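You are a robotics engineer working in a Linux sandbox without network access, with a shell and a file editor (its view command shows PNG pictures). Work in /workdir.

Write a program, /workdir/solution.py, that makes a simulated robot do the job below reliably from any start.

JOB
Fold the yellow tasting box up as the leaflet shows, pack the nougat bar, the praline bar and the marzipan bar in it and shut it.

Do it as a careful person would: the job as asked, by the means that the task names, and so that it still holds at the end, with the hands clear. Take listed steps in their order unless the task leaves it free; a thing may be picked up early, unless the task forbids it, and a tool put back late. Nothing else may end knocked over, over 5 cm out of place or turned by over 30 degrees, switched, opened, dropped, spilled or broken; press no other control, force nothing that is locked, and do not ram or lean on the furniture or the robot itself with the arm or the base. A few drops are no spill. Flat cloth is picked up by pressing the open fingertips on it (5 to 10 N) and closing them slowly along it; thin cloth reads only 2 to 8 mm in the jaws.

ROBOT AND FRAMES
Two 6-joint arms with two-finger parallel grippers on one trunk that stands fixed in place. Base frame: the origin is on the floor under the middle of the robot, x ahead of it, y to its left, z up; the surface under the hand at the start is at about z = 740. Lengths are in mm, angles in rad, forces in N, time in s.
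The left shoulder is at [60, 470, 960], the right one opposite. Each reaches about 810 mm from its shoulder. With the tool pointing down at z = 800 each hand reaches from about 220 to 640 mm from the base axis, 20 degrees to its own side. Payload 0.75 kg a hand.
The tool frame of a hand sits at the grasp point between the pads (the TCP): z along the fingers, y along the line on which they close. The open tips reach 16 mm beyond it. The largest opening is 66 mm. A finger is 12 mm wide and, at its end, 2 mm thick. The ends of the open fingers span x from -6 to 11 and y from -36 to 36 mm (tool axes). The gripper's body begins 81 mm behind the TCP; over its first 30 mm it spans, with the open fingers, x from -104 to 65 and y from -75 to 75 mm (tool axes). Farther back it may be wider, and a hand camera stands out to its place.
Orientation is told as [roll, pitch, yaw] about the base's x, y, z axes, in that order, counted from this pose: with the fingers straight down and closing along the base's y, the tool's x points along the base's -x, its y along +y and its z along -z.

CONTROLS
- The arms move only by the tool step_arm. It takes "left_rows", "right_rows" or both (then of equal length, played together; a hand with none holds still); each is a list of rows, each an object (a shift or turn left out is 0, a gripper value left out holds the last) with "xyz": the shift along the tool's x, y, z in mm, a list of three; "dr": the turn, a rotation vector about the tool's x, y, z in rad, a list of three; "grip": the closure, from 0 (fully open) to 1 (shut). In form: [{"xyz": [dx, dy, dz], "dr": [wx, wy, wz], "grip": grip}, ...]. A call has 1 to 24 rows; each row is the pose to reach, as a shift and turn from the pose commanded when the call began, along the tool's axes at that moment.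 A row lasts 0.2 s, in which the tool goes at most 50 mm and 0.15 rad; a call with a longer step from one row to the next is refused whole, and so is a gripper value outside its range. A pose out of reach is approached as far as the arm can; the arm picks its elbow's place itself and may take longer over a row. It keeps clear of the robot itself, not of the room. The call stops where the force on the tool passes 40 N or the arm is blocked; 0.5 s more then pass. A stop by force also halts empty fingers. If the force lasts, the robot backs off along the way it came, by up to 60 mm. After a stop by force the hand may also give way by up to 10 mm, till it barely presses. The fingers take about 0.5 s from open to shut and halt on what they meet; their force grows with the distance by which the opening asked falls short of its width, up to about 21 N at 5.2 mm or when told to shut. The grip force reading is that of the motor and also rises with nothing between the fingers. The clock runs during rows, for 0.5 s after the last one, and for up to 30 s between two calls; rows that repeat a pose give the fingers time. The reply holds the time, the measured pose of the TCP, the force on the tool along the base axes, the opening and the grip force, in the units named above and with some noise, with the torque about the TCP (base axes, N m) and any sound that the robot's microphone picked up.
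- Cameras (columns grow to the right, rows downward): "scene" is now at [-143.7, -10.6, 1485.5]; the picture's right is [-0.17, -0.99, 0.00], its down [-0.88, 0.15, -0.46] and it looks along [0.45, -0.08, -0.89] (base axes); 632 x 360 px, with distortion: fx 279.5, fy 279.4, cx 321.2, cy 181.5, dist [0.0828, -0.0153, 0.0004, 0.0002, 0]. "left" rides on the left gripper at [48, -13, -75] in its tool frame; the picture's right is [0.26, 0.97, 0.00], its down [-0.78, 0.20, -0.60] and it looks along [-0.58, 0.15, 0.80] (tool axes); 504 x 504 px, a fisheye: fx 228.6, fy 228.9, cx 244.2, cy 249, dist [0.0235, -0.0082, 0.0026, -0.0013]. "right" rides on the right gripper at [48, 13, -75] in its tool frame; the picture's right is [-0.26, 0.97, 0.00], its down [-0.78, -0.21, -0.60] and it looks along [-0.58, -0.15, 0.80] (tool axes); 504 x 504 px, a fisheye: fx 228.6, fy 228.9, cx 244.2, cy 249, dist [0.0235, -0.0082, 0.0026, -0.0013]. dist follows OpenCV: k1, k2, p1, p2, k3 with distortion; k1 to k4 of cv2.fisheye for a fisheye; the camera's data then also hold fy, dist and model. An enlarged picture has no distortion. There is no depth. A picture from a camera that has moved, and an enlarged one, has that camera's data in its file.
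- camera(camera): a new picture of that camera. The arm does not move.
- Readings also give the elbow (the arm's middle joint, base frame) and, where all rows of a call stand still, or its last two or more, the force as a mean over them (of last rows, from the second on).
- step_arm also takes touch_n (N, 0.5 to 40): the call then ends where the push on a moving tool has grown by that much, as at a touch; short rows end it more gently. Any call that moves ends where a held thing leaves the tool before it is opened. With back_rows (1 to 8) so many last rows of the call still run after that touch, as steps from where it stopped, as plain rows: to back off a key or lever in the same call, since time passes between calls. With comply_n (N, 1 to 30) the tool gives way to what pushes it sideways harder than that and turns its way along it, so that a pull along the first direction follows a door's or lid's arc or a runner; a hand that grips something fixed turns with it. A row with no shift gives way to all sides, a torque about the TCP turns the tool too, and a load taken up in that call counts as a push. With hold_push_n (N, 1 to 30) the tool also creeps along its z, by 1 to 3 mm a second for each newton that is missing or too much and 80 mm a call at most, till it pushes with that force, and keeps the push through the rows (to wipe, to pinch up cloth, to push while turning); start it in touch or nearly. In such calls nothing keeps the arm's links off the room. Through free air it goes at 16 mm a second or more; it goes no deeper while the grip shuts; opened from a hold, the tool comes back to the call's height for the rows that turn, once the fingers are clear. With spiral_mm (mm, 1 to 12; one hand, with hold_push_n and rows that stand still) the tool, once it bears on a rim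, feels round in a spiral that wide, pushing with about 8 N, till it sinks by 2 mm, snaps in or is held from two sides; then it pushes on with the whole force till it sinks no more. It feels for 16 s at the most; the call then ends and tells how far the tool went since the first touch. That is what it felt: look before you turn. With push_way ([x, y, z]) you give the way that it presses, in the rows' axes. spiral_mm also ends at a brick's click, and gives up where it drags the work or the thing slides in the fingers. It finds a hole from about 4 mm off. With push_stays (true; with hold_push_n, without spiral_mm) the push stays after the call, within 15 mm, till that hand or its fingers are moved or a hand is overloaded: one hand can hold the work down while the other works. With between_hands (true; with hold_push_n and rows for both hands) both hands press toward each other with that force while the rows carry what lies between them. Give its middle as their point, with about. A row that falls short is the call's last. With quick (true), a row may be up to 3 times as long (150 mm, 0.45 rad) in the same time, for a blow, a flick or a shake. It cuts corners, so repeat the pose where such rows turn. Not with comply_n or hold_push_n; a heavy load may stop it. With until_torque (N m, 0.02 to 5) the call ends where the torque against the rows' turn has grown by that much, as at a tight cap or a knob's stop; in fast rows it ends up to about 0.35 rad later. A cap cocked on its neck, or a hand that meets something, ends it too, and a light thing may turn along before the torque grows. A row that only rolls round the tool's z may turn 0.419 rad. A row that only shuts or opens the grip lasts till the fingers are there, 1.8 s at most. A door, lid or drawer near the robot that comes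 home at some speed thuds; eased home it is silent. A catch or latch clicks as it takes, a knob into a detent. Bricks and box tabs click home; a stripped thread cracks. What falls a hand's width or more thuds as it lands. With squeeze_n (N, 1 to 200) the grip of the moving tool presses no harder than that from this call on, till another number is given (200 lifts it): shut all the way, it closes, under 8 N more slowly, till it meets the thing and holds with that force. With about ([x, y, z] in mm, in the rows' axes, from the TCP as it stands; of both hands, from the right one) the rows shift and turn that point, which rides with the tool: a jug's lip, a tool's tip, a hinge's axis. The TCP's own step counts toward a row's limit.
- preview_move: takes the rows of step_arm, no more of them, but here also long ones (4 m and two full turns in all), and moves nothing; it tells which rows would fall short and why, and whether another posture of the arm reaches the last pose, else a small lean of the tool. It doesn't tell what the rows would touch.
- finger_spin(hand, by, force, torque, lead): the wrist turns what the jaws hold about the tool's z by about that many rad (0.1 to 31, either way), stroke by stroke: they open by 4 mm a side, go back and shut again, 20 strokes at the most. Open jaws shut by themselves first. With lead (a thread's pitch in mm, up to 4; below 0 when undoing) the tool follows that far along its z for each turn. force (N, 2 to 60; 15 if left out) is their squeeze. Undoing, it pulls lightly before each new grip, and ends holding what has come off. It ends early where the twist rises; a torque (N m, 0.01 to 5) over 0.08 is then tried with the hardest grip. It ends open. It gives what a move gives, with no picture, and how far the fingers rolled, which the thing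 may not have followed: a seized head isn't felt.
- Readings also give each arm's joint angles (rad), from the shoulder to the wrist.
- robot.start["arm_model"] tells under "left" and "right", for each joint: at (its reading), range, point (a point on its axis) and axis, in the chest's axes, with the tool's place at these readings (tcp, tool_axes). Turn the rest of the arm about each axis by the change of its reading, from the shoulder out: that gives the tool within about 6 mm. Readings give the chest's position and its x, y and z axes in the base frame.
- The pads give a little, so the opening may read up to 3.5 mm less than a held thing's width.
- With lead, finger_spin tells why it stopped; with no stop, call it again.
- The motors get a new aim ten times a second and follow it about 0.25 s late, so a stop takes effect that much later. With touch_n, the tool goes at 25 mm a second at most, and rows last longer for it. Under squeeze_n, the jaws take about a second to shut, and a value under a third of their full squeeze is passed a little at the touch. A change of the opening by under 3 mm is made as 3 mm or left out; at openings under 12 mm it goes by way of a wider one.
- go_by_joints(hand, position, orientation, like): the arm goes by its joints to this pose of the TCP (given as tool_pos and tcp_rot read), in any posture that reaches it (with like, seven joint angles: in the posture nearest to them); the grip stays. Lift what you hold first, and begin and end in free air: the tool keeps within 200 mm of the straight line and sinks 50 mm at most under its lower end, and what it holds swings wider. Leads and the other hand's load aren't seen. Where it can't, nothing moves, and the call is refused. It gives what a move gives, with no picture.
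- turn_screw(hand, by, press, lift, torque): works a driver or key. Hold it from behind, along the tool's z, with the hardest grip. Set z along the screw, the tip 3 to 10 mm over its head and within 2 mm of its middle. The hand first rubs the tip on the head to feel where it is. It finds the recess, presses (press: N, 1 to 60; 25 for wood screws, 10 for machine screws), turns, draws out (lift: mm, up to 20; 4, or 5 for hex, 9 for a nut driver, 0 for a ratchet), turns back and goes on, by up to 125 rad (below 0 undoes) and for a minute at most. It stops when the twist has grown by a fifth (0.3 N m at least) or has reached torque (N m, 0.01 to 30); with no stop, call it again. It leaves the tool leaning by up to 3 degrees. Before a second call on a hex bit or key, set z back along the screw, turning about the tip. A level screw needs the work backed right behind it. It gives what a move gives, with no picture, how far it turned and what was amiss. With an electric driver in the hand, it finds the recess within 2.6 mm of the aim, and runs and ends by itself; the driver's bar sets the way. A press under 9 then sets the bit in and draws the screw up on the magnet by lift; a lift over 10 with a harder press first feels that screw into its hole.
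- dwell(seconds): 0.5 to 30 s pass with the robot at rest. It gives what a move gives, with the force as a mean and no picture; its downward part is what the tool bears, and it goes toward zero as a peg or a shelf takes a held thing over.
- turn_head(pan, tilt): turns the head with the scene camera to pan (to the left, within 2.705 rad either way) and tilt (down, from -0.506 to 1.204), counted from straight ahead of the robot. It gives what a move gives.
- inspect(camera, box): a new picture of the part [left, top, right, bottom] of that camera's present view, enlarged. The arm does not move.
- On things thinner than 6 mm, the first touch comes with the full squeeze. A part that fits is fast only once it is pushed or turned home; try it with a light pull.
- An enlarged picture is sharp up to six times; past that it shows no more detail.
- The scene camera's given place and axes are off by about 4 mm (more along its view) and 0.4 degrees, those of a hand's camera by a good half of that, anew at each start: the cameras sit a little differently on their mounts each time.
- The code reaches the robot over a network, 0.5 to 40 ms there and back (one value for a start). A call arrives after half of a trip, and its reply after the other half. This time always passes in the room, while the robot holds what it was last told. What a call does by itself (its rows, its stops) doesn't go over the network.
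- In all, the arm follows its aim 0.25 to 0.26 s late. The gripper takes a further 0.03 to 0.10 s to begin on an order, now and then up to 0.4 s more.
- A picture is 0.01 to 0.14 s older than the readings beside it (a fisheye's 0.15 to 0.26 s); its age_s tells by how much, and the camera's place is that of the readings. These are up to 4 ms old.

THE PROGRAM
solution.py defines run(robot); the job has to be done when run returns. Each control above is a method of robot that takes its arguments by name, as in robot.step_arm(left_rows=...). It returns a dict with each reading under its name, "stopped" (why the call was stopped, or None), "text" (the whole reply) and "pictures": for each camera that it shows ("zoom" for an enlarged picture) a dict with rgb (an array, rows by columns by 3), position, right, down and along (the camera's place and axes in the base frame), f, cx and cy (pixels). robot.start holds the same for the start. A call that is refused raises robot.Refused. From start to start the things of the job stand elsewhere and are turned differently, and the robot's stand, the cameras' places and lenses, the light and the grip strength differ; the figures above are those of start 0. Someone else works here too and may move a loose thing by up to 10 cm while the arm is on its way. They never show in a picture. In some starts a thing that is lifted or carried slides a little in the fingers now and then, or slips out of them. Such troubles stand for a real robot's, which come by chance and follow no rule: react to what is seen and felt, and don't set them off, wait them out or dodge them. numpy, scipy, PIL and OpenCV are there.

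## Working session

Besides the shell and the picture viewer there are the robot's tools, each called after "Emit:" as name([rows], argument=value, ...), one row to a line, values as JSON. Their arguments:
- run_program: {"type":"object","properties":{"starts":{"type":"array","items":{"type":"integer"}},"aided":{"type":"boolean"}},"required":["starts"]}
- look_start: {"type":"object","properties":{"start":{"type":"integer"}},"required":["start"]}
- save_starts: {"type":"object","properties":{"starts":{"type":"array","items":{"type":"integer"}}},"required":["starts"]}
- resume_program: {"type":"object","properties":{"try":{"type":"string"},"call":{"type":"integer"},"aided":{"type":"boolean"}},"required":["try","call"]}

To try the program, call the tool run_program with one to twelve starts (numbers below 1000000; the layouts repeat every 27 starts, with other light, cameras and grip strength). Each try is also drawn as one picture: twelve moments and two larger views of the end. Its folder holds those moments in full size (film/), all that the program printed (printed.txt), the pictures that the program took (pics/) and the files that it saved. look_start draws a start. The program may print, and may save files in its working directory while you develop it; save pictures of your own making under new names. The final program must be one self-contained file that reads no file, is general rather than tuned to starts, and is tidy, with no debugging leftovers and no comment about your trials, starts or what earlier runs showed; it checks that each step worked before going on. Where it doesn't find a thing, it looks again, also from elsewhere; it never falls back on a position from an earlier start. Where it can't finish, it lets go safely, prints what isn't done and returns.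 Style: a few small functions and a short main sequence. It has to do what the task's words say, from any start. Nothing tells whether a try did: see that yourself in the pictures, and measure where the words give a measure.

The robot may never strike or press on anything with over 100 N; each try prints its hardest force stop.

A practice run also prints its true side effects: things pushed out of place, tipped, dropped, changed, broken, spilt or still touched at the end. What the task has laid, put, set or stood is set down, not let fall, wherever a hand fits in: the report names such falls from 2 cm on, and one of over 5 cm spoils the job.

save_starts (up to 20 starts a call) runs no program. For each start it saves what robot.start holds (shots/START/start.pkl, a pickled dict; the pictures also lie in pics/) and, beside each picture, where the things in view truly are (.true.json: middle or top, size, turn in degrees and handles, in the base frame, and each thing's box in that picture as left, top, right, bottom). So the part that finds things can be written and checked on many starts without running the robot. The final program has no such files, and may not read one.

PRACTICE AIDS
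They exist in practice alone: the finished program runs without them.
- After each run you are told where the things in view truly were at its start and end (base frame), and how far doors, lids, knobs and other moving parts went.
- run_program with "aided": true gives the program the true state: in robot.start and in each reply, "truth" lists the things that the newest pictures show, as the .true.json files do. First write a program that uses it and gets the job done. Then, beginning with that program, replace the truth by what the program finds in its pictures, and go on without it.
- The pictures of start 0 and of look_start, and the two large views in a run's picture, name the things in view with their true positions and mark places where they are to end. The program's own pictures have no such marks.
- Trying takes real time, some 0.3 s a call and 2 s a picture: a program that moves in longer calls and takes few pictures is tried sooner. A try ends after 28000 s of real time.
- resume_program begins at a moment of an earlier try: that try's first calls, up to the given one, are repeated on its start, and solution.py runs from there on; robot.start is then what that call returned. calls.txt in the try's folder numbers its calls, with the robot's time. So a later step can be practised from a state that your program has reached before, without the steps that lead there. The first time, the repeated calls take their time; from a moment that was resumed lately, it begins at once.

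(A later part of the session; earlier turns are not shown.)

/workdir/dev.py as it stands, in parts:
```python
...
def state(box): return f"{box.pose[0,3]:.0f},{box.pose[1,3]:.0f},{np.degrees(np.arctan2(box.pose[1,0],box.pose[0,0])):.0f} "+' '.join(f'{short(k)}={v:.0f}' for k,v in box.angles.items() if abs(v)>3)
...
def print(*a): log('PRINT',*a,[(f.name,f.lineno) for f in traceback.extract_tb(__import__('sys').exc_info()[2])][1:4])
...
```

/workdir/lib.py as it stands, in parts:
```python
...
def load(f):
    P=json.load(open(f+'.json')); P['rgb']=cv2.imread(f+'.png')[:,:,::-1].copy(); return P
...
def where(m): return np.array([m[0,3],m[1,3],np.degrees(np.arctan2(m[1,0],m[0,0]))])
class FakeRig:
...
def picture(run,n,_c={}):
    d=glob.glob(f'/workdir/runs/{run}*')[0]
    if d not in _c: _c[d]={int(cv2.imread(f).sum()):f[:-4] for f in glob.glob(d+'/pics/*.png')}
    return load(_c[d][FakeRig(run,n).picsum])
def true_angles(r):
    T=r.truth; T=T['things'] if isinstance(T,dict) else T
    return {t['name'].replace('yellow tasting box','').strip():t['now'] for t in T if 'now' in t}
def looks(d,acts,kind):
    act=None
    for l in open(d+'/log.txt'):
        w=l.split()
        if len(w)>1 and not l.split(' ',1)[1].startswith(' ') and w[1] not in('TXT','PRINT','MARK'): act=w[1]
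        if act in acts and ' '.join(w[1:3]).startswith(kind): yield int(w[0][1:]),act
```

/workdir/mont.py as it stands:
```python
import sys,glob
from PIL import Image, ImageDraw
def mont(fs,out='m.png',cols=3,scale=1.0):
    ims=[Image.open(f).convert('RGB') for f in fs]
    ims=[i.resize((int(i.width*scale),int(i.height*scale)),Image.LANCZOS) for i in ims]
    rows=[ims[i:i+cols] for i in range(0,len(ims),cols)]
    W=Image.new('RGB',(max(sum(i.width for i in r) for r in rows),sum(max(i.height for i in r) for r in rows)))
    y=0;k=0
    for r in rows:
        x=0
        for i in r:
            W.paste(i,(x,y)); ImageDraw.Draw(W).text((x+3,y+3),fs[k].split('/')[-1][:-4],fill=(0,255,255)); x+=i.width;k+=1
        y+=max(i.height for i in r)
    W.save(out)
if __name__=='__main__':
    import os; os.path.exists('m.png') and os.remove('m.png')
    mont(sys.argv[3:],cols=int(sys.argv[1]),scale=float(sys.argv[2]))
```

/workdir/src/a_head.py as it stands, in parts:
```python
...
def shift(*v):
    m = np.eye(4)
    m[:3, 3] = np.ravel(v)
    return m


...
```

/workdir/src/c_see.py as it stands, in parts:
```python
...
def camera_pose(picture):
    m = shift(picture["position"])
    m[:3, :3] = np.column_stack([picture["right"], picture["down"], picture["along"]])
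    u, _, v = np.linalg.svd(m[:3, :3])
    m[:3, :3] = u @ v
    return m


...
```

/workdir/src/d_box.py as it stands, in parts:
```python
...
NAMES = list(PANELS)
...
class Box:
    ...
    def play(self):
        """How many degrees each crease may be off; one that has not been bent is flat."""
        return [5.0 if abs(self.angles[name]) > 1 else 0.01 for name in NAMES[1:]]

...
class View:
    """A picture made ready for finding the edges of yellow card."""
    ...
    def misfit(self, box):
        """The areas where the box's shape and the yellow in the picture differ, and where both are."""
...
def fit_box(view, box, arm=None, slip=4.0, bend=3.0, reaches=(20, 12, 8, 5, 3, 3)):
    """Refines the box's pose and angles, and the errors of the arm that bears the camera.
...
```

```bash
cd /workdir; cat lib.py; cat t6.py; cat sm.py; cat last.sh; cat ed.py; cat tr.py
```

```text
import glob,json,pickle,sys,copy,time
for _f in sorted(glob.glob('/workdir/src/*.py')): exec(compile(open(_f).read(),_f,'exec'))
np.set_printoptions(precision=1,suppress=True,linewidth=200)
def load(f):
    P=json.load(open(f+'.json')); P['rgb']=cv2.imread(f+'.png')[:,:,::-1].copy(); return P
def draw(view,m,s=1):
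    im=cv2.resize(view.picture['rgb'],None,fx=s,fy=s)
    for p,g in zip(m.pixels,m.good): cv2.circle(im,tuple(int(round(v)) for v in (p+.5)*s-.5),1,(0,0,255) if g else (255,0,0),-1)
    return im
def save(ims,cols=2,name='m.png'):
    h=max(i.shape[0] for i in ims); w=max(i.shape[1] for i in ims)
    ims=[np.pad(i,((0,h-i.shape[0]),(0,w-i.shape[1]),(0,0))) for i in ims]; ims+=[ims[0]*0]*(-len(ims)%cols)
    cv2.imwrite(name,np.vstack([np.hstack(ims[i:i+cols]) for i in range(0,len(ims),cols)])[:,:,::-1])
def ang(box): return {k:round(v,1) for k,v in box.angles.items() if abs(v)>1.5}
def where(m): return np.array([m[0,3],m[1,3],np.degrees(np.arctan2(m[1,0],m[0,0]))])
class FakeRig:
    def __init__(s,run,n):
        st,arms,s.reply=pickle.load(open(glob.glob(f'/workdir/runs/{run}*/state.pkl')[0],'rb'))[n]
        s.__dict__.update(st)
        if isinstance(st.get('box'),dict): s.box=Box.__new__(Box); s.box.lid_down=False; s.box.__dict__.update(st['box'])
        for nm,d in zip(('left','right'),arms):
            a=Arm.__new__(Arm); a.__dict__.update(d); a.rig=s; setattr(s,nm,a)
def picture(run,n,_c={}):
    d=glob.glob(f'/workdir/runs/{run}*')[0]
    if d not in _c: _c[d]={int(cv2.imread(f).sum()):f[:-4] for f in glob.glob(d+'/pics/*.png')}
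    return load(_c[d][FakeRig(run,n).picsum])
def true_angles(r):
    T=r.truth; T=T['things'] if isinstance(T,dict) else T
    return {t['name'].replace('yellow tasting box','').strip():t['now'] for t in T if 'now' in t}
def looks(d,acts,kind):
    act=None
    for l in open(d+'/log.txt'):
        w=l.split()
        if len(w)>1 and not l.split(' ',1)[1].startswith(' ') and w[1] not in('TXT','PRINT','MARK'): act=w[1]
        if act in acts and ' '.join(w[1:3]).startswith(kind): yield int(w[0][1:]),act
from lib import *
from multiprocessing import Pool
def one(a):
    run,n,act=a; r=FakeRig(run,n); box=r.box; v=View(picture(run,n),r.right.pose()@r.right.mount); T=true_angles(r)
    names=['front wall','wall top']; moving=MOVES[:,0]
    def cost(angles):
        box.angles.update(zip(names, angles)); m = v.match(box, 5)
        own, good = moving[m.panels] & ~m.covered, m.found & (np.abs(m.misses) < 4)
        return v.misfit(box)[0] / 12 - (own & good).sum() + 0.3 * (own & ~good).sum()
    G=np.mgrid[25:75:5,0:70:7].reshape(2,-1).T; c=np.array([cost(g) for g in G]); b=G[c.argmin()]; far=np.abs(G[:,1]-b[1])>20
    return f"{run[4:]} {n} {act[:4]} true {[round(T.get(k,-1)) for k in names+['inner wall']]} best {b} margin {c[far].min()-c.min():.0f}"
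J=[(d[5:],n,act) for d in sorted(glob.glob('runs/088*')) for n,act in looks(d,('bend_inner_wall','lock_front'),'look r')]
with Pool(8) as p: print('\n'.join(p.map(one,J)))
import sys,glob,re
AB=dict(put_aside='aside',fold_side='side',fold_ear='ear',pry_front='pry',raise_front='raise',bend_inner_wall='bend',lock_front='lock',slide_tray='slide',start_back='startb',bend_on_lid='onlid',raise_back='back',put_in='in',shut_lid='shut')
for d in sorted(glob.glob(f'runs/{sys.argv[1]}*'),key=lambda s:int(s.split('start')[1])):
    o=[]; act=None
    for l in open(d+'/log.txt'):
        w=l.split()
        if len(w)<2: continue
        if w[1] in AB or w[1]=='shove':
            act=w; o.append(f"{w[0]}{AB.get(w[1],w[1])}")
            s='L' if 'left' in w else 'R'
            key=dict(fold_side=s+'S',fold_ear=s+('F' if '-1' in w else 'B')+'E',pry_front='WT',raise_front='FW',bend_inner_wall='WT',lock_front='FW',start_back='BW',bend_on_lid='flap' if 'flap' in w else s+'LW',raise_back='BW',shut_lid='lid').get(w[1])
        elif w[1]=='survey' and act:
            m=re.search(rf' {key}=(\S+)',l); 
            if m: o[-1]+='='+m[1]
            if len(w)>2 and re.match(r'\d+\.\d+$',w[2]) and float(w[2])>0.12: o[-1]+=f'(mis{w[2]})'
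        elif w[1]=='PRINT': o[-1]+=' <<'+re.sub(r"\(the readings.*?one|a move fell short: |the force on the tool passed its limit|[']",'',l.split(':',1)[-1]).strip()[:130]+'>>'
        elif w[1]=='EXC': o.append('\n   '+w[0]+' EXC '+l.strip()[-150:])
        elif w[1]=='TXT' and 'click' not in l: o[-1]+=' {'+' '.join(w[2:])[:60]+'}'
        elif w[1]=='MARK' and 'shut' in l: o.append('DONE '+w[0])
    print(d[5:],*o)
#!/bin/sh
# last.sh RUN [from-call] [to-call]: logs of all starts of a run
cd /workdir; for r in runs/$1*; do echo; echo "== $r"; awk -v n=${2:-0} -v m=${3:-9999} '{c=substr($1,2)+0; if (c>=n && c<=m) print}' $r/log.txt | sed -E 's/ d\(-?[0-4],-?[0-4],-?[0-2]\)//; s/  +/ /g' | awk '{ if ($2=="f") printf " %s/%s", $3,$5; else if ($2=="look"||$2=="held"||$2=="peek"||$2=="survey") { $1=""; printf " |%s",$0 } else printf "\n%s",$0}' | cut -c1-${W:-420}; done
def sub(f,*pairs):
    s=open(f).read()
    for a,b in zip(pairs[::2],pairs[1::2]):
        assert a in s,a
        s=s.replace(a,b)
    open(f,'w').write(s)
def put(f,name,text):
    """replace top-level def or method"""
    import re
    s=open(f).read(); m=re.search(r'^( *)def '+name+r'\(.*?(?=^\1(?:def |class |# ---|[A-Z_, ]+ = )|^(?:def |class |# ---|[A-Z_, ]+ = )|\Z)',s,re.S|re.M); assert m,name
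    tail=s[m.start():m.end()]; nl=len(tail)-len(tail.rstrip('\n'))
    open(f,'w').write(s[:m.start()]+text.strip('\n')+'\n'*nl+s[m.end():])
from lib import *
def tr(run,a,b,arms='lr',box=False):
    S=pickle.load(open(glob.glob(f'runs/{run}*/state.pkl')[0],'rb'))
    for n in range(a,b):
        r=FakeRig(run,n); M=inv(r.box.pose) if box else shift(0,0,-740)
        print(n,r.reply['time_s'],*[f"{x.name[0]} {(M@x.pose())[:3,3]} aim {(M@x.aim())[:3,3]} g{x.gap():.0f} F{np.round(r.reply[x.name+'_ft_force'])}" for x in (r.left,r.right) if x.name[0] in arms],(r.reply['stopped'] or '')[:30])
if __name__=='__main__':
    tr(sys.argv[1],int(sys.argv[2]),int(sys.argv[3]),sys.argv[4],len(sys.argv)>5)
```

```bash
cd /workdir && python3 sm.py 088; ls runs | tail -12; ls runs/088_start0* | head -30; nproc; df -h /workdir | tail -1
```

```text
088_start0 #21shove(mis0.24) #36shove #49shove #65side=82 #107side=83 #136ear=84 #153ear=86 #169ear=84 #186ear=83 #202pry #223raise #241bend #256bend <<the inner wall is not in the hand [(bend_inner_wall, 1007), (require, 24)]>> #276bend <<the inner wall is not in the hand [(bend_inner_wall, 1007), (require, 24)]>> #296bend 
   #314 EXC #314 EXC [('experiment', 1591), ('steps', 1544), ('fold_front', 1373), ('fold', 1324)] Trouble('the wall top does not stay folded')
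088_start1 #21shove(mis0.48) #36shove(mis0.29) #51shove #64shove #80side=82 #121side=81 #150ear=83 #167ear=85 #183ear=83 #200ear=85 #216pry #237raise #253bend=50/0 #268bend <<the inner wall is not in the hand [(bend_inner_wall, 1007), (require, 24)]>>=54/10 #288bend <<the inner wall is not in the hand [(bend_inner_wall, 1007), (require, 24)]>>=57/15 #308bend <<the inner wall is not in the hand [(bend_inner_wall, 1007), (require, 24)]>>=60/20 
   #328 EXC #328 EXC [('experiment', 1591), ('steps', 1544), ('fold_front', 1373), ('fold', 1324)] Trouble('the wall top does not stay folded')
088_start2 #22aside #37shove(mis0.23) #52shove #65shove #81side=83 #122side=85 #151ear=85 #168ear=82 #184ear=83 #201ear=82 #217pry #234pry #251raise #267bend <<the inner wall is not in the hand [(bend_inner_wall, 1007), (require, 24)]>> #286bend #302lock <<stopped in row 2 (right hand):  at 40 N  [(lock_front, 1045), (roll_front, 1030), (track, 250)]>> #326lock #358lock <<the tabs have not clicked [(lock_front, 1054), (require, 24)]>> #402lock <<the tabs have not clicked [(lock_front, 1054), (require, 24)]>> 
   #446 EXC #446 EXC [('experiment', 1591), ('steps', 1544), ('fold_front', 1374), ('fold', 1324)] Trouble('the front wall does not stay folded')
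088_start3 #21shove(mis0.25) #36shove(mis0.28) #51shove #64shove #80side=81 #122side=82 #151ear=85 #168ear=83 #184ear=84 #201ear=84 #217pry #234raise #252bend #267bend <<the box is not as it was [(bend_inner_wall, 1003), (approach, 789), (look, 1520)]>> #282bend #297bend <<the box is not as it was [(bend_inner_wall, 1003), (approach, 789), (look, 1520)]>> 
   #312 EXC #312 EXC [('experiment', 1591), ('steps', 1544), ('fold_front', 1373), ('fold', 1324)] Trouble('the wall top does not stay folded')
088_start5 #21shove #34shove(mis0.24) #49shove(mis0.25) #64shove #80side=83 #121side=84 #150ear=83 #167ear=84 #183ear=84 #200ear=83 #216pry #233pry #250raise #268bend #283bend <<the box is not as it was [(bend_inner_wall, 1003), (approach, 789), (look, 1520)]>> #298bend #313bend <<the box is not as it was [(bend_inner_wall, 1003), (approach, 789), (look, 1520)]>> 
   #328 EXC #328 EXC [('experiment', 1591), ('steps', 1544), ('fold_front', 1373), ('fold', 1324)] Trouble('the wall top does not stay folded')
088_start6 #20aside #40shove(mis0.22) #55shove(mis0.18) #71side #112side=82 #155side=83 #184ear=84/97 #201ear=82/75 #217ear=84/94 #234ear <<the right hand cannot reach there [(fold_ear, 951), (move, 244), (_p, 1588)]>>(mis0.39) #256ear #272pry #289pry #306pry #323pry 
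   #340 EXC #340 EXC [('experiment', 1591), ('steps', 1544), ('fold_front', 1371), ('fold', 1324)] Trouble('the wall top does not stay folded')
087_start0
087_start1
087_start2
087_start3
087_start5
087_start6
088_start0
088_start1
088_start2
088_start3
088_start5
088_start6
bad262.pkl
bad282.pkl
bad34.pkl
calls.txt
film
film.png
log.txt
pics
printed.txt
solution.py
state.pkl
v018.jpg
v023.jpg
v025.jpg
v036.jpg
v038.jpg
v040.jpg
v049.jpg
v051.jpg
v053.jpg
v062.jpg
v067.jpg
v072.jpg
v088.jpg
v107.jpg
v109.jpg
v114.jpg
v136.jpg
v138.jpg
v143.jpg
2
/dev/vda        252G  2.0G   80G   3% /
```

```bash
cd /workdir && W=700 ./last.sh 088_start2 215 360; W=500 ./last.sh 088_start6 30 275
```

```text
== runs/088_start2
 | peek NEAR 4 rail-dummy 211 | survey 0.02 405,-14,-86 d(-4,8,0) RBE=82
#217 MARK after 3 fold_ears t 345.3 real 354
#217 pry_front | look l [0,0,0] 0.01 405,-14,-86 d(-2,7,-1) | held (-38, 22) [-39,24,7] | look r [1,1,-2] 0.01 429,-11,-86 d(-5,6,-0) (85,1)/(85,1) (78,1)/(78,-3) (77,1)/(78,5) (44,44)/(62,46) (85,55)/(84,58) | survey 0.02 431,-11,-84 d(-4,9,0)
#234 pry_front | look l [0,1,0] 0.01 431,-11,-84 d(-2,8,-1) WT=5 | held (-38, 22) [-39,23,7] | look r [0,1,0] 0.02 443,-8,-84 d(-5,7,0) (85,1)/(84,1) (77,1)/(78,-3) (76,2)/(78,5) (50,39)/(62,46) (85,54)/(84,58) | survey 0.02 444,-9,-83 d(-4,9,-0)
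#251 raise_front | look l [0,0,-1] 0.01 444,-9,-83 d(-2,9,-1) FW=9/0 WT=7/28 | held (-38, 22) [-39,23,7] | look r [1,-1,-2] 0.02 445,-8,-84 d(-4,6,1) WT=7/24 FW=9/0 (74,-0)/(72,2) (-2,27)/(-2,28) | peek 446,-7,-83 d(-5,5,-0) WT=8/24 FW=92/0 LFE=98/86 RFE=107/85 (63,19)/(62,22) | peek NEAR 11 rail-finger 260 | survey 0.03 446,-7,-83 d(-2,8,0) RFE=83 LFE=85
#267 bend_inner_wall | look l [0,1,1] 0.02 446,-7,-83 d(-2,8,-0) FW=48/68 | held (-38, 22) [-39,22,7] | look r [-1,1,4] 0.02 447,-8,-83 d(-2,9,0)
#277 PRINT bend_inner_wall: the inner wall is not in the hand [('bend_inner_wall', 1007), ('require', 24)] | survey 0.08 448,-7,-83 d(-3,8,0)
#286 bend_inner_wall | look l [0,0,0] 0.01 448,-7,-83 d(-2,8,-0) FW=37/51 WT=7/0 | held (-38, 22) [-39,22,7] | look r [-1,0,1] 0.02 449,-7,-84 d(-2,8,1) WT=7/0 | survey 0.03 451,-6,-82 d(-4,9,0)
#302 lock_front | look l [0,0,0] 0.01 451,-6,-82 d(-2,8,-0) FW=46 WT=47 | held (-38, 22) [-40,24,8] | look r [-1,1,-1] 0.02 452,-6,-82 d(-4,8,0)
#315 PRINT lock_front: a move fell short: stopped in row 2 (right hand): the force on the tool passed its limit at 40 N (the readings are from after the stop); the commanded pose is now the measured one [('lock_front', 1045), ('roll_front', 1030), ('track', 250)] | survey 0.02 454,-5,-80 d(-4,8,0) IW=20/0
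#326 lock_front | look l [0,0,0] 0.02 454,-5,-80 d(-3,8,-0) IW=20/0 FW=53 | held (-38, 22) [-39,23,8] | look r [1,0,0] 0.03 454,-5,-80 d(-4,7,-0) IW=20/0 WT=47/57 FW=53/60 | look l [2,-4,4] 0.03 453,-1,-80 tilt1 d(-4,5,-0) RFE=90 WT=61/70 IW=118/110 FW=91 RS=87 LFE=90 LS=87
#353 TXT heard: click, click | survey 0.04 454,-3,-80 d(-4,9,0)
#358 lock_front | look l [-3,3,-1] 0.08 454,-3,-80 d(-1,6,0) WT=82 IW=96 FW=89/70

== runs/088_start6

#38 bar nougat [ 580. -299.] nou(585,-311,750,117) pra(471,-372,750,-108) mar(472,383,750,103)
#40 shove | look l [1,2,2] 0.02 438,-33,10 | look r [0,1,2] 0.0 438,-33,10 | survey 0.22 0.04 435,-49,-40 d(-6,7,1)
#55 shove | look l [-2,0,-2] 0.01 435,-49,-40 d(-2,5,-2) | look r [-1,2,-1] 0.01 435,-49,-40 | survey 0.18 415,-16,-77 d(-14,21,-12)
#69 bar nougat [ 580. -299.] nou(585,-311,750,117) pra(471,-372,750,-108) mar(472,383,750,103)
#71 MARK after 1 lay_out t 80.6 real 73
#71 fold_side right | look l [-4,0,0] 0.1 415,-16,-77 d(-11,16,-10) | held (-103, 0) [-102,2,6] | look r [-4,7,1] 0.1 419,-19,-77 d(-13,17,-8) (40,3)/(44,1) (29,3)/(37,-3) (19,4)/(37,5) (10,57)/(28,56) (55,51)/(55,55) (52,8)/(50,10) (44,3)/(24,2) | look r [2,-9,-1] 0.02 411,28,-87 (19,18)/(23,15) | peek 411,29,-87 d(2,-5,-1) | survey 0.04 410,28,-87 d(-6,5,0)
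#112 fold_side right | look l [3,2,2] 0.01 410,28,-87 d(-6,7,-3) | held (-103, 0) [-101,2,8] | look r [-4,7,0] 0.01 413,25,-87 d(-7,5,0) (41,1)/(43,1) (36,1)/(37,-3) (34,2)/(37,5) (25,55)/(28,56) (55,51)/(55,55) (53,7)/(50,10) (33,2)/(24,2) | look r [-2,1,1] 0.01 415,28,-87 d(-6,4,0) RS=21 LS=15 (19,6)/(23,15) (17,10)/(23,15) (14,14)/(23,15) | peek 416,29,-86 d(-7,3,-1) RS=138/24 RBE=-8/-0 RFE=-8/-0 | survey 0.03 416,28,-86 d(-6,7,0) RFE=-1 RS=82
#155 fold_side left | look r [2,-1,0] 0.01 416,28,-86 d(-7,6,0) RBE=-1 | held (38, 20) [40,21,5] | look l [-3,3,-5] 0.01 417,28,-86 d(-6,6,-1) (30,2)/(24,2) (17,13)/(23,15) | peek 417,27,-86 d(-6,7,-1) LS=140/14 LBE=-11/-0 LFE=-11/0 | survey 0.04 418,27,-86 d(-7,6,0) LFE=-0 LS=83 LBE=-0
#184 MARK after 2 fold_sides t 261.8 real 257
#184 fold_ear left -1 | look r [0,0,0] 0.01 418,27,-86 d(-7,6,0) | held (38, 20) [40,19,4] | look l [0,-3,2] 0.01 419,26,-86 d(-5,7,-1) | peek NEAR 3 dummy-rail 195 | survey 0.03 417,25,-83 d(-11,5,0) LFE=84/97
#201 fold_ear left 1 | look r [-3,1,0] 0.02 417,25,-83 d(-10,5,0) LFE=84/94 | held (38, -20) [41,-19,4] | look l [-2,-5,3] 0.01 418,24,-83 d(-7,5,-1) LFE=84/94 | peek NEAR 4 dummy-rail 211 | survey 0.03 418,24,-82 d(-10,5,-0) LFE=84/95 LBE=82/75
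#217 fold_ear right -1 | look l [-2,0,-2] 0.01 418,24,-82 d(-7,4,-2) LBE=82/75 LFE=84/92 | held (-38, 20) [-38,21,6] | look r [1,0,1] 0.01 420,24,-82 d(-8,5,-0) LBE=82/75 LS=79 | peek NEAR 3 rail-dummy 228 | survey 0.03 419,24,-83 d(-10,6,0) LFE=84/93 LBE=82/75 RFE=84/94
#234 fold_ear right 1 | look l [-1,0,0] 0.02 419,24,-83 d(-8,6,-1) LBE=82/75 RFE=84/93 | held (-38, -20) [-37,-17,7] | look r [0,-2,0] 0.0 421,23,-83 d(-10,7,-0) RFE=84/93
#244 PRINT fold_ear: the right hand cannot reach there [('fold_ear', 951), ('move', 244), ('_p', 1588)] | peek NEAR 4 rail-dummy 244 | survey 0.39 0.05 394,-19,-66 d(-6,7,1) RFE=83/96 RS=66/84 LBE=65/76 LS=67/76 LFE=84/91
#256 fold_ear right 1 | look l [1,1,0] 0.01 394,-19,-66 d(-6,8,-0) LFE=84/91 LBE=65/76 RFE=83/94 RS=66/75 RBE=82/54 | held (-38, -20) [-37,-19,6] | look r [-1,1,-1] 0.0 396,-20,-65 d(-8,8,-1) RBE=82/54 RS=66/74 LBE=65/76 RFE=83/94 | peek NEAR 5 rail-dummy 266 | survey 0.04 396,-20,-65 d(-6,7,0) RS=82 LBE=65/73
#272 MARK after 3 fold_ears t 435.8 real 454
#272 pry_front | look l [1,0,1] 0.01 396,-20,-65 d(-5,7,-0) LBE=65/73 RBE=86
```

```bash
cd /workdir && cat > t7.py <<'E'
from lib import *
for d in sorted(glob.glob('runs/088*')):
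    S=pickle.load(open(d+'/state.pkl','rb')); o=[]
    ns=[n for n in sorted(S) if n>0 and 'truth' in S[n][0]]
    for n in ns[0],ns[-1]:
        T=S[n][0]['truth']; T=T['things'] if isinstance(T,dict) else T
        o+=[(t['name'][:12],[round(v) for v in t.get('centre',t.get('top',[0]))],[round(v) for v in t.get('size',[0])],round(t.get('yaw',0))) for t in T if 'leaf' in t['name'] or 'table' in t['name']]
    print(d[5:],o)
E
python3 t7.py; ls shots; python3 mont.py 2 1 runs/088_start6/v201.jpg runs/088_start6/v068.jpg; ls runs/088_start6/v06*
```

```text
088_start0 []
088_start1 []
088_start2 []
088_start3 []
088_start5 []
088_start6 []
0
1
10
11
12
13
2
3
4
5
6
7
8
9
runs/088_start6/v068.jpg
```

```bash
cd /workdir && python3 - <<'E'
from lib import *
S=pickle.load(open('runs/088_start2/state.pkl','rb'))
T=S[18][0]['truth']; T=T['things'] if isinstance(T,dict) else T
print([t['name'] for t in T])
E
ls shots/0/pics; cat runs/088_start2/printed.txt | head
```

```text
['yellow tasting box', 'nougat bar', 'yellow tasting box inside', 'praline bar', 'marzipan bar', 'yellow tasting box left lid wing', 'yellow tasting box left back ear', 'yellow tasting box lid flap', 'yellow tasting box lid', 'yellow tasting box inner wall', 'yellow tasting box left side', 'yellow tasting box wall top', 'yellow tasting box back wall', 'yellow tasting box right front ear', 'yellow tasting box front wall']
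000_left.json
000_left.png
000_left.true.json
000_right.json
000_right.png
000_right.true.json
000_scene.json
000_scene.png
000_scene.true.json
```

View /workdir/m.png

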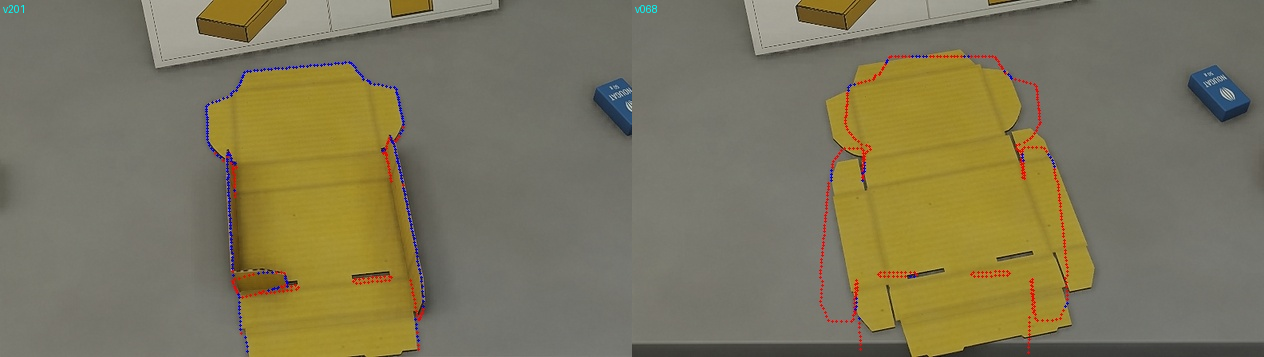

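```bash
cd /workdir && cat > t7.py <<'E'
from lib import *
from multiprocessing import Pool
def one(d):
    run=d[5:]; n=[n for n,a in looks(d,('shove',),'survey')][-1 if '6' not in run[-1] else 0]
    r=FakeRig(run,n); P=picture(run,n); v=View(P,camera_pose(P)); pose=v.pose; sc=[]
    for lift in range(-20,21,2):
        v.pose=shift(lift*Z)@pose; m=fit_box(v,r.box,slip=10,bend=0.01); sc.append(int((m.found*np.exp(-m.misses**2)).sum()))
    lift=range(-20,21,2)[np.argmax(sc)]; o=f'{run} {lift} {sc}'
    for n,a in list(looks(d,('fold_ear','raise_front'),'survey'))[2:]:
        for l in 0,lift:
            r=FakeRig(run,n); P=picture(run,n); v=View(P,shift(l*Z)@camera_pose(P))
            T={}
            for k in range(n,n+8): T.update(true_angles(FakeRig(run,k)))
            fit_box(v,r.box,slip=10,bend=0.01); 
            for _ in range(2): fit_box(v,r.box,bend=r.box.play(),reaches=(5,3,3))
            a,b=v.misfit(r.box)
            o+=f"\n  {n} {l} {a/b:.3f} {where(r.box.pose).round()} {[round(r.box.angles[k]) for k in NAMES if 'ear' in k or 'side' in k]}"
    return o
with Pool(2) as p: print('\n'.join(p.map(one,sorted(glob.glob('runs/088*')))))
E
python3 t7.py
```

```text
088_start0 0 [96, 98, 102, 117, 127, 143, 166, 199, 223, 245, 254, 252, 233, 201, 182, 162, 143, 132, 114, 102, 92]
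  186 0 0.024 [410.   6. -93.] [81, 88, 0, 78, 86, 83]
  186 0 0.024 [410.   6. -93.] [81, 88, 0, 78, 86, 83]
  202 0 0.024 [410.   5. -94.] [82, 88, 79, 76, 86, 84]
  202 0 0.024 [410.   5. -94.] [82, 88, 79, 76, 86, 84]
  241 0 0.033 [436.  11. -92.] [81, 87, 80, 77, 86, 83]
  241 0 0.033 [436.  11. -92.] [81, 87, 80, 77, 86, 83]
088_start1 -10 [135, 167, 201, 233, 269, 280, 259, 222, 200, 169, 151, 135, 122, 110, 96, 95, 90, 90, 84, 76, 83]
  200 0 0.031 [410.  -4. -95.] [80, 81, 0, 76, 80, 84]
  200 -10 0.031 [401.  -4. -95.] [82, 85, 0, 79, 84, 82]
  216 0 0.030 [411.  -2. -95.] [80, 80, 85, 77, 80, 83]
  216 -10 0.032 [402.  -2. -95.] [82, 85, 87, 79, 84, 81]
  253 0 0.038 [433.   8. -94.] [79, 80, 87, 75, 79, 87]
  253 -10 0.043 [423.   9. -94.] [80, 86, 86, 78, 85, 84]
088_start2 6 [98, 102, 105, 107, 119, 125, 141, 168, 192, 215, 230, 243, 244, 246, 233, 204, 174, 154, 131, 112, 92]
  201 0 0.023 [400.  -5. -86.] [82, 89, 0, 77, 90, 77]
  201 6 0.020 [405.  -5. -86.] [81, 86, 0, 77, 88, 78]
  217 0 0.023 [401.  -5. -86.] [82, 88, 79, 77, 90, 78]
  217 6 0.020 [406.  -5. -86.] [81, 85, 80, 77, 88, 79]
  267 0 0.032 [444.   2. -83.] [81, 85, 80, 75, 87, 80]
  267 6 0.030 [448.   2. -83.] [79, 85, 80, 75, 88, 79]
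088_start3 0 [88, 92, 97, 102, 115, 131, 169, 206, 245, 272, 273, 248, 225, 201, 171, 150, 137, 115, 98, 85, 84]
  201 0 0.029 [399.   7. -91.] [80, 86, 0, 81, 88, 85]
  201 0 0.029 [399.   7. -91.] [80, 86, 0, 81, 88, 85]
  217 0 0.033 [399.   6. -91.] [80, 86, 82, 81, 88, 84]
  217 0 0.033 [399.   6. -91.] [80, 86, 82, 81, 88, 84]
  252 0 0.049 [428.  17. -90.] [79, 85, 87, 80, 88, 80]
  252 0 0.049 [428.  17. -90.] [79, 85, 87, 80, 88, 80]
088_start5 -2 [107, 112, 130, 154, 172, 191, 228, 255, 270, 273, 272, 245, 230, 200, 196, 157, 140, 118, 99, 102, 99]
  200 0 0.014 [403.   0. -87.] [82, 86, 0, 80, 84, 83]
  200 -2 0.015 [401.   0. -87.] [82, 87, 0, 79, 85, 82]
  216 0 0.016 [404.  -1. -87.] [83, 86, 86, 78, 83, 87]
  216 -2 0.017 [402.  -1. -86.] [83, 87, 85, 79, 85, 86]
  268 0 0.026 [440.  10. -86.] [81, 85, 82, 78, 83, 83]
  268 -2 0.027 [439.  10. -86.] [82, 86, 82, 79, 84, 84]
088_start6 10 [97, 96, 103, 111, 126, 140, 151, 161, 167, 169, 187, 227, 258, 297, 325, 327, 302, 252, 209, 184, 154]
  234 0 0.031 [409.  30. -83.] [82, 93, 0, 80, 94, 75]
  234 10 0.021 [419.  31. -83.] [80, 87, 0, 78, 89, 77]
  256 0 0.043 [388. -12. -66.] [81, 96, 54, 69, 90, 72]
  256 10 0.033 [394. -13. -65.] [80, 95, 53, 67, 90, 75]
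  272 0 0.039 [390. -13. -65.] [82, 86, 85, 68, 89, 69]
  272 10 0.026 [396. -14. -64.] [80, 86, 82, 66, 90, 66]
```

```bash
cd /workdir && python3 tr.py 088_start2 308 317 r b; python3 tr.py 088_start2 332 356 r b;  python3 tr.py 078_start4 290 312 r b | cut -c1-110
```

```text
308 496.2 r [ 43.6 -76.5  91.5] aim [ 42.5 -75.8  93.9] g36 F[ -9. -10.   1.] 
309 498.2 r [  46.2 -123.9   58.1] aim [  45. -125.   58.] g36 F[1. 2. 5.] 
310 499.4 r [ 46.4 -97.5  57.1] aim [ 45. -96.  58.] g36 F[-9. -9.  2.] 
311 500.5 r [ 48.6 -74.6  60. ] aim [ 45. -78.  61.] g36 F[-10.  -8.   2.] 
312 501.4 r [ 48.7 -62.1  56.1] aim [ 45. -65.  56.] g36 F[-11. -10.   4.] 
313 502.3 r [ 48.4 -55.2  50.5] aim [ 45. -57.  46.] g36 F[-13. -15.  11.] 
314 503.2 r [ 47.2 -52.2  44.3] aim [ 45.  -53.5  37. ] g35 F[-16. -24.  24.] 
315 504.4 r [ 45.6 -49.5  44.9] aim [ 45.  -53.5  29. ] g31 F[-1. -1.  6.] stopped in row 2 (right hand):
316 505.1 r [ 45.6 -49.7  44.9] aim [ 45.6 -49.5  44.9] g31 F[-1. -1.  6.] 
332 529.3 r [ 46.4 -74.2  93.1] aim [ 45.7 -73.   94.7] g36 F[-9. -9.  1.] 
333 531.4 r [  45.4 -124.6   57.1] aim [  45. -125.   58.] g36 F[2. 2. 4.] 
334 532.5 r [ 47.7 -97.4  56.1] aim [ 45. -96.  58.] g36 F[ -9. -10.   2.] 
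335 533.6 r [ 48.7 -73.7  60.3] aim [ 45. -78.  61.] g35 F[-10. -10.   2.] 
336 534.5 r [ 48.8 -62.6  55.6] aim [ 45. -65.  56.] g35 F[-11. -10.   1.] 
337 535.4 r [ 48.5 -54.7  46.7] aim [ 45. -57.  46.] g35 F[-10. -12.   6.] 
338 536.4 r [ 47.9 -50.6  41.8] aim [ 45.  -53.5  37. ] g35 F[-10. -19.  17.] 
339 537.3 r [ 45.8 -48.7  37.7] aim [ 45.  -53.5  29. ] g32 F[ -2. -13.  20.] 
340 538.2 r [ 39.9 -50.7  24.3] aim [ 45. -53.  21.] g30 F[ -0. -10.  16.] 
341 539.1 r [ 39.1 -49.6  18.5] aim [ 45.  -52.5  12. ] g30 F[-1. -5. 15.] 
342 541.2 r [ 38.2 -54.1  17.2] aim [ 45. -57.   9.] g16 F[ 9. 11.  0.] 
343 543.4 r [ 40.  -56.1  16.2] aim [ 45. -57.   9.] g8 F[7. 9. 1.] 
344 545.9 r [ 40.  -56.1  16.3] aim [ 45. -57.   9.] g8 F[6. 8. 0.] 
345 549.5 r [ 40.1 -56.   16.2] aim [ 45. -57.   9.] g8 F[8. 9. 2.] 
346 551.0 r [ 40.2 -56.   16.2] aim [ 45. -57.   9.] g8 F[7. 9. 1.] 
347 551.0 r [ 42.3 -55.1  16.2] aim [ 47.1 -56.1   9. ] g8 F[7. 9. 1.] 
348 552.4 r [ 43.7 -53.9  16.3] aim [ 47.1 -56.1   9. ] g8 F[6. 7. 1.] 
349 553.1 r [ 45.  -53.3  16.1] aim [ 47.1 -56.1   9. ] g8 F[7. 5. 3.] 
350 553.8 r [ 45.3 -53.2  16.1] aim [ 47.1 -56.1   9. ] g8 F[11.  9.  2.] 
351 554.6 r [ 46.  -53.   16.2] aim [ 47.1 -56.1   9. ] g8 F[8. 6. 3.] 
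352 555.7 r [ 47.  -52.9  15.9] aim [ 47.1 -56.1   9. ] g9 F[ 9.  6. -0.] 
353 557.1 r [ 45.4 -54.1  15.7] aim [ 47.1 -56.1   9. ] g9 F[4. 4. 0.] 
354 558.9 r [ 45.4 -54.2  15.7] aim [ 47.1 -56.1   9. ] g36 F[0. 0. 0.] 
355 560.6 r [ 47.8 -58.5  83. ] aim [ 47.1 -56.1  90. ] g36 F[-1. -1. -7.] 
290 446.9 r [ 401.2 -162.9  243.3] aim [ 399.9 -161.7  240. ] g30 F[10.  3.  1.] 
291 448.1 r [ 401.2 -162.9  243.3] aim [ 399.9 -161.7  240. ] g30 F[10.  3.  0.] 
292 452.5 r [ 46.  -72.4  93.3] aim [ 45. -75.  95.] g36 F[ -7. -11.   0.] 
293 452.5 r [ 48.5 -71.2  93.8] aim [ 47.6 -73.8  95.5] g36 F[ -7. -11.   0.] 
294 454.5 r [  47.9 -123.2   58.8] aim [  45. -125.   58.] g36 F[1. 3. 4.] 
295 455.6 r [ 49.  -96.5  56.8] aim [ 45. -96.  58.] g36 F[ -9. -10.   2.] 
296 456.8 r [ 49.6 -74.   59.5] aim [ 45. -78.  61.] g36 F[-10. -11.   3.] 
297 457.7 r [ 48.7 -60.8  54.7] aim [ 45. -65.  56.] g36 F[-11. -11.   3.] 
298 458.6 r [ 46.9 -53.2  46.5] aim [ 45. -57.  46.] g36 F[ -8. -11.   8.] 
299 459.5 r [ 44.8 -53.8  38.2] aim [ 45.  -53.5  37. ] g36 F[ -5. -11.  10.] 
300 460.8 r [ 42.7 -55.8  28. ] aim [ 45.  -53.5  29. ] g33 F[ 4. -1.  9.] 
301 461.5 r [ 42.8 -55.7  23. ] aim [ 45. -53.  21.] g30 F[-3. -7.  9.] 
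302 462.4 r [ 43.4 -51.5  13.8] aim [ 45.  -52.5  12. ] g30 F[-4. -8.  7.] 
303 464.5 r [ 43.4 -57.   13.1] aim [ 45. -57.   9.] g10 F[4. 7. 0.] 
304 467.1 r [ 43.2 -57.6  13.1] aim [ 45. -57.   9.] g8 F[ 6.  9. -0.] 
305 470.4 r [ 43.4 -57.5  13.1] aim [ 45. -57.   9.] g8 F[5. 9. 0.] 
306 471.9 r [ 43.4 -57.5  13.1] aim [ 45. -57.   9.] g8 F[ 6. 10.  0.] 
307 471.9 r [ 42.8 -57.3  13.1] aim [ 44.4 -56.9   9. ] g8 F[ 6. 10.  0.] 
308 473.3 r [ 43.3 -56.6  13.2] aim [ 44.4 -56.9   9. ] g8 F[5. 7. 1.] 
309 474.1 r [ 43.4 -56.5  13.1] aim [ 44.4 -56.9   9. ] g8 F[6. 8. 0.] 
310 474.8 r [ 43.7 -56.2  13.1] aim [ 44.4 -56.9   9. ] g8 F[ 6.  8. -0.] 
311 475.5 r [ 43.8 -56.1  13.1] aim [ 44.4 -56.9   9. ] g8 F[ 6.  8. -0.] 
```

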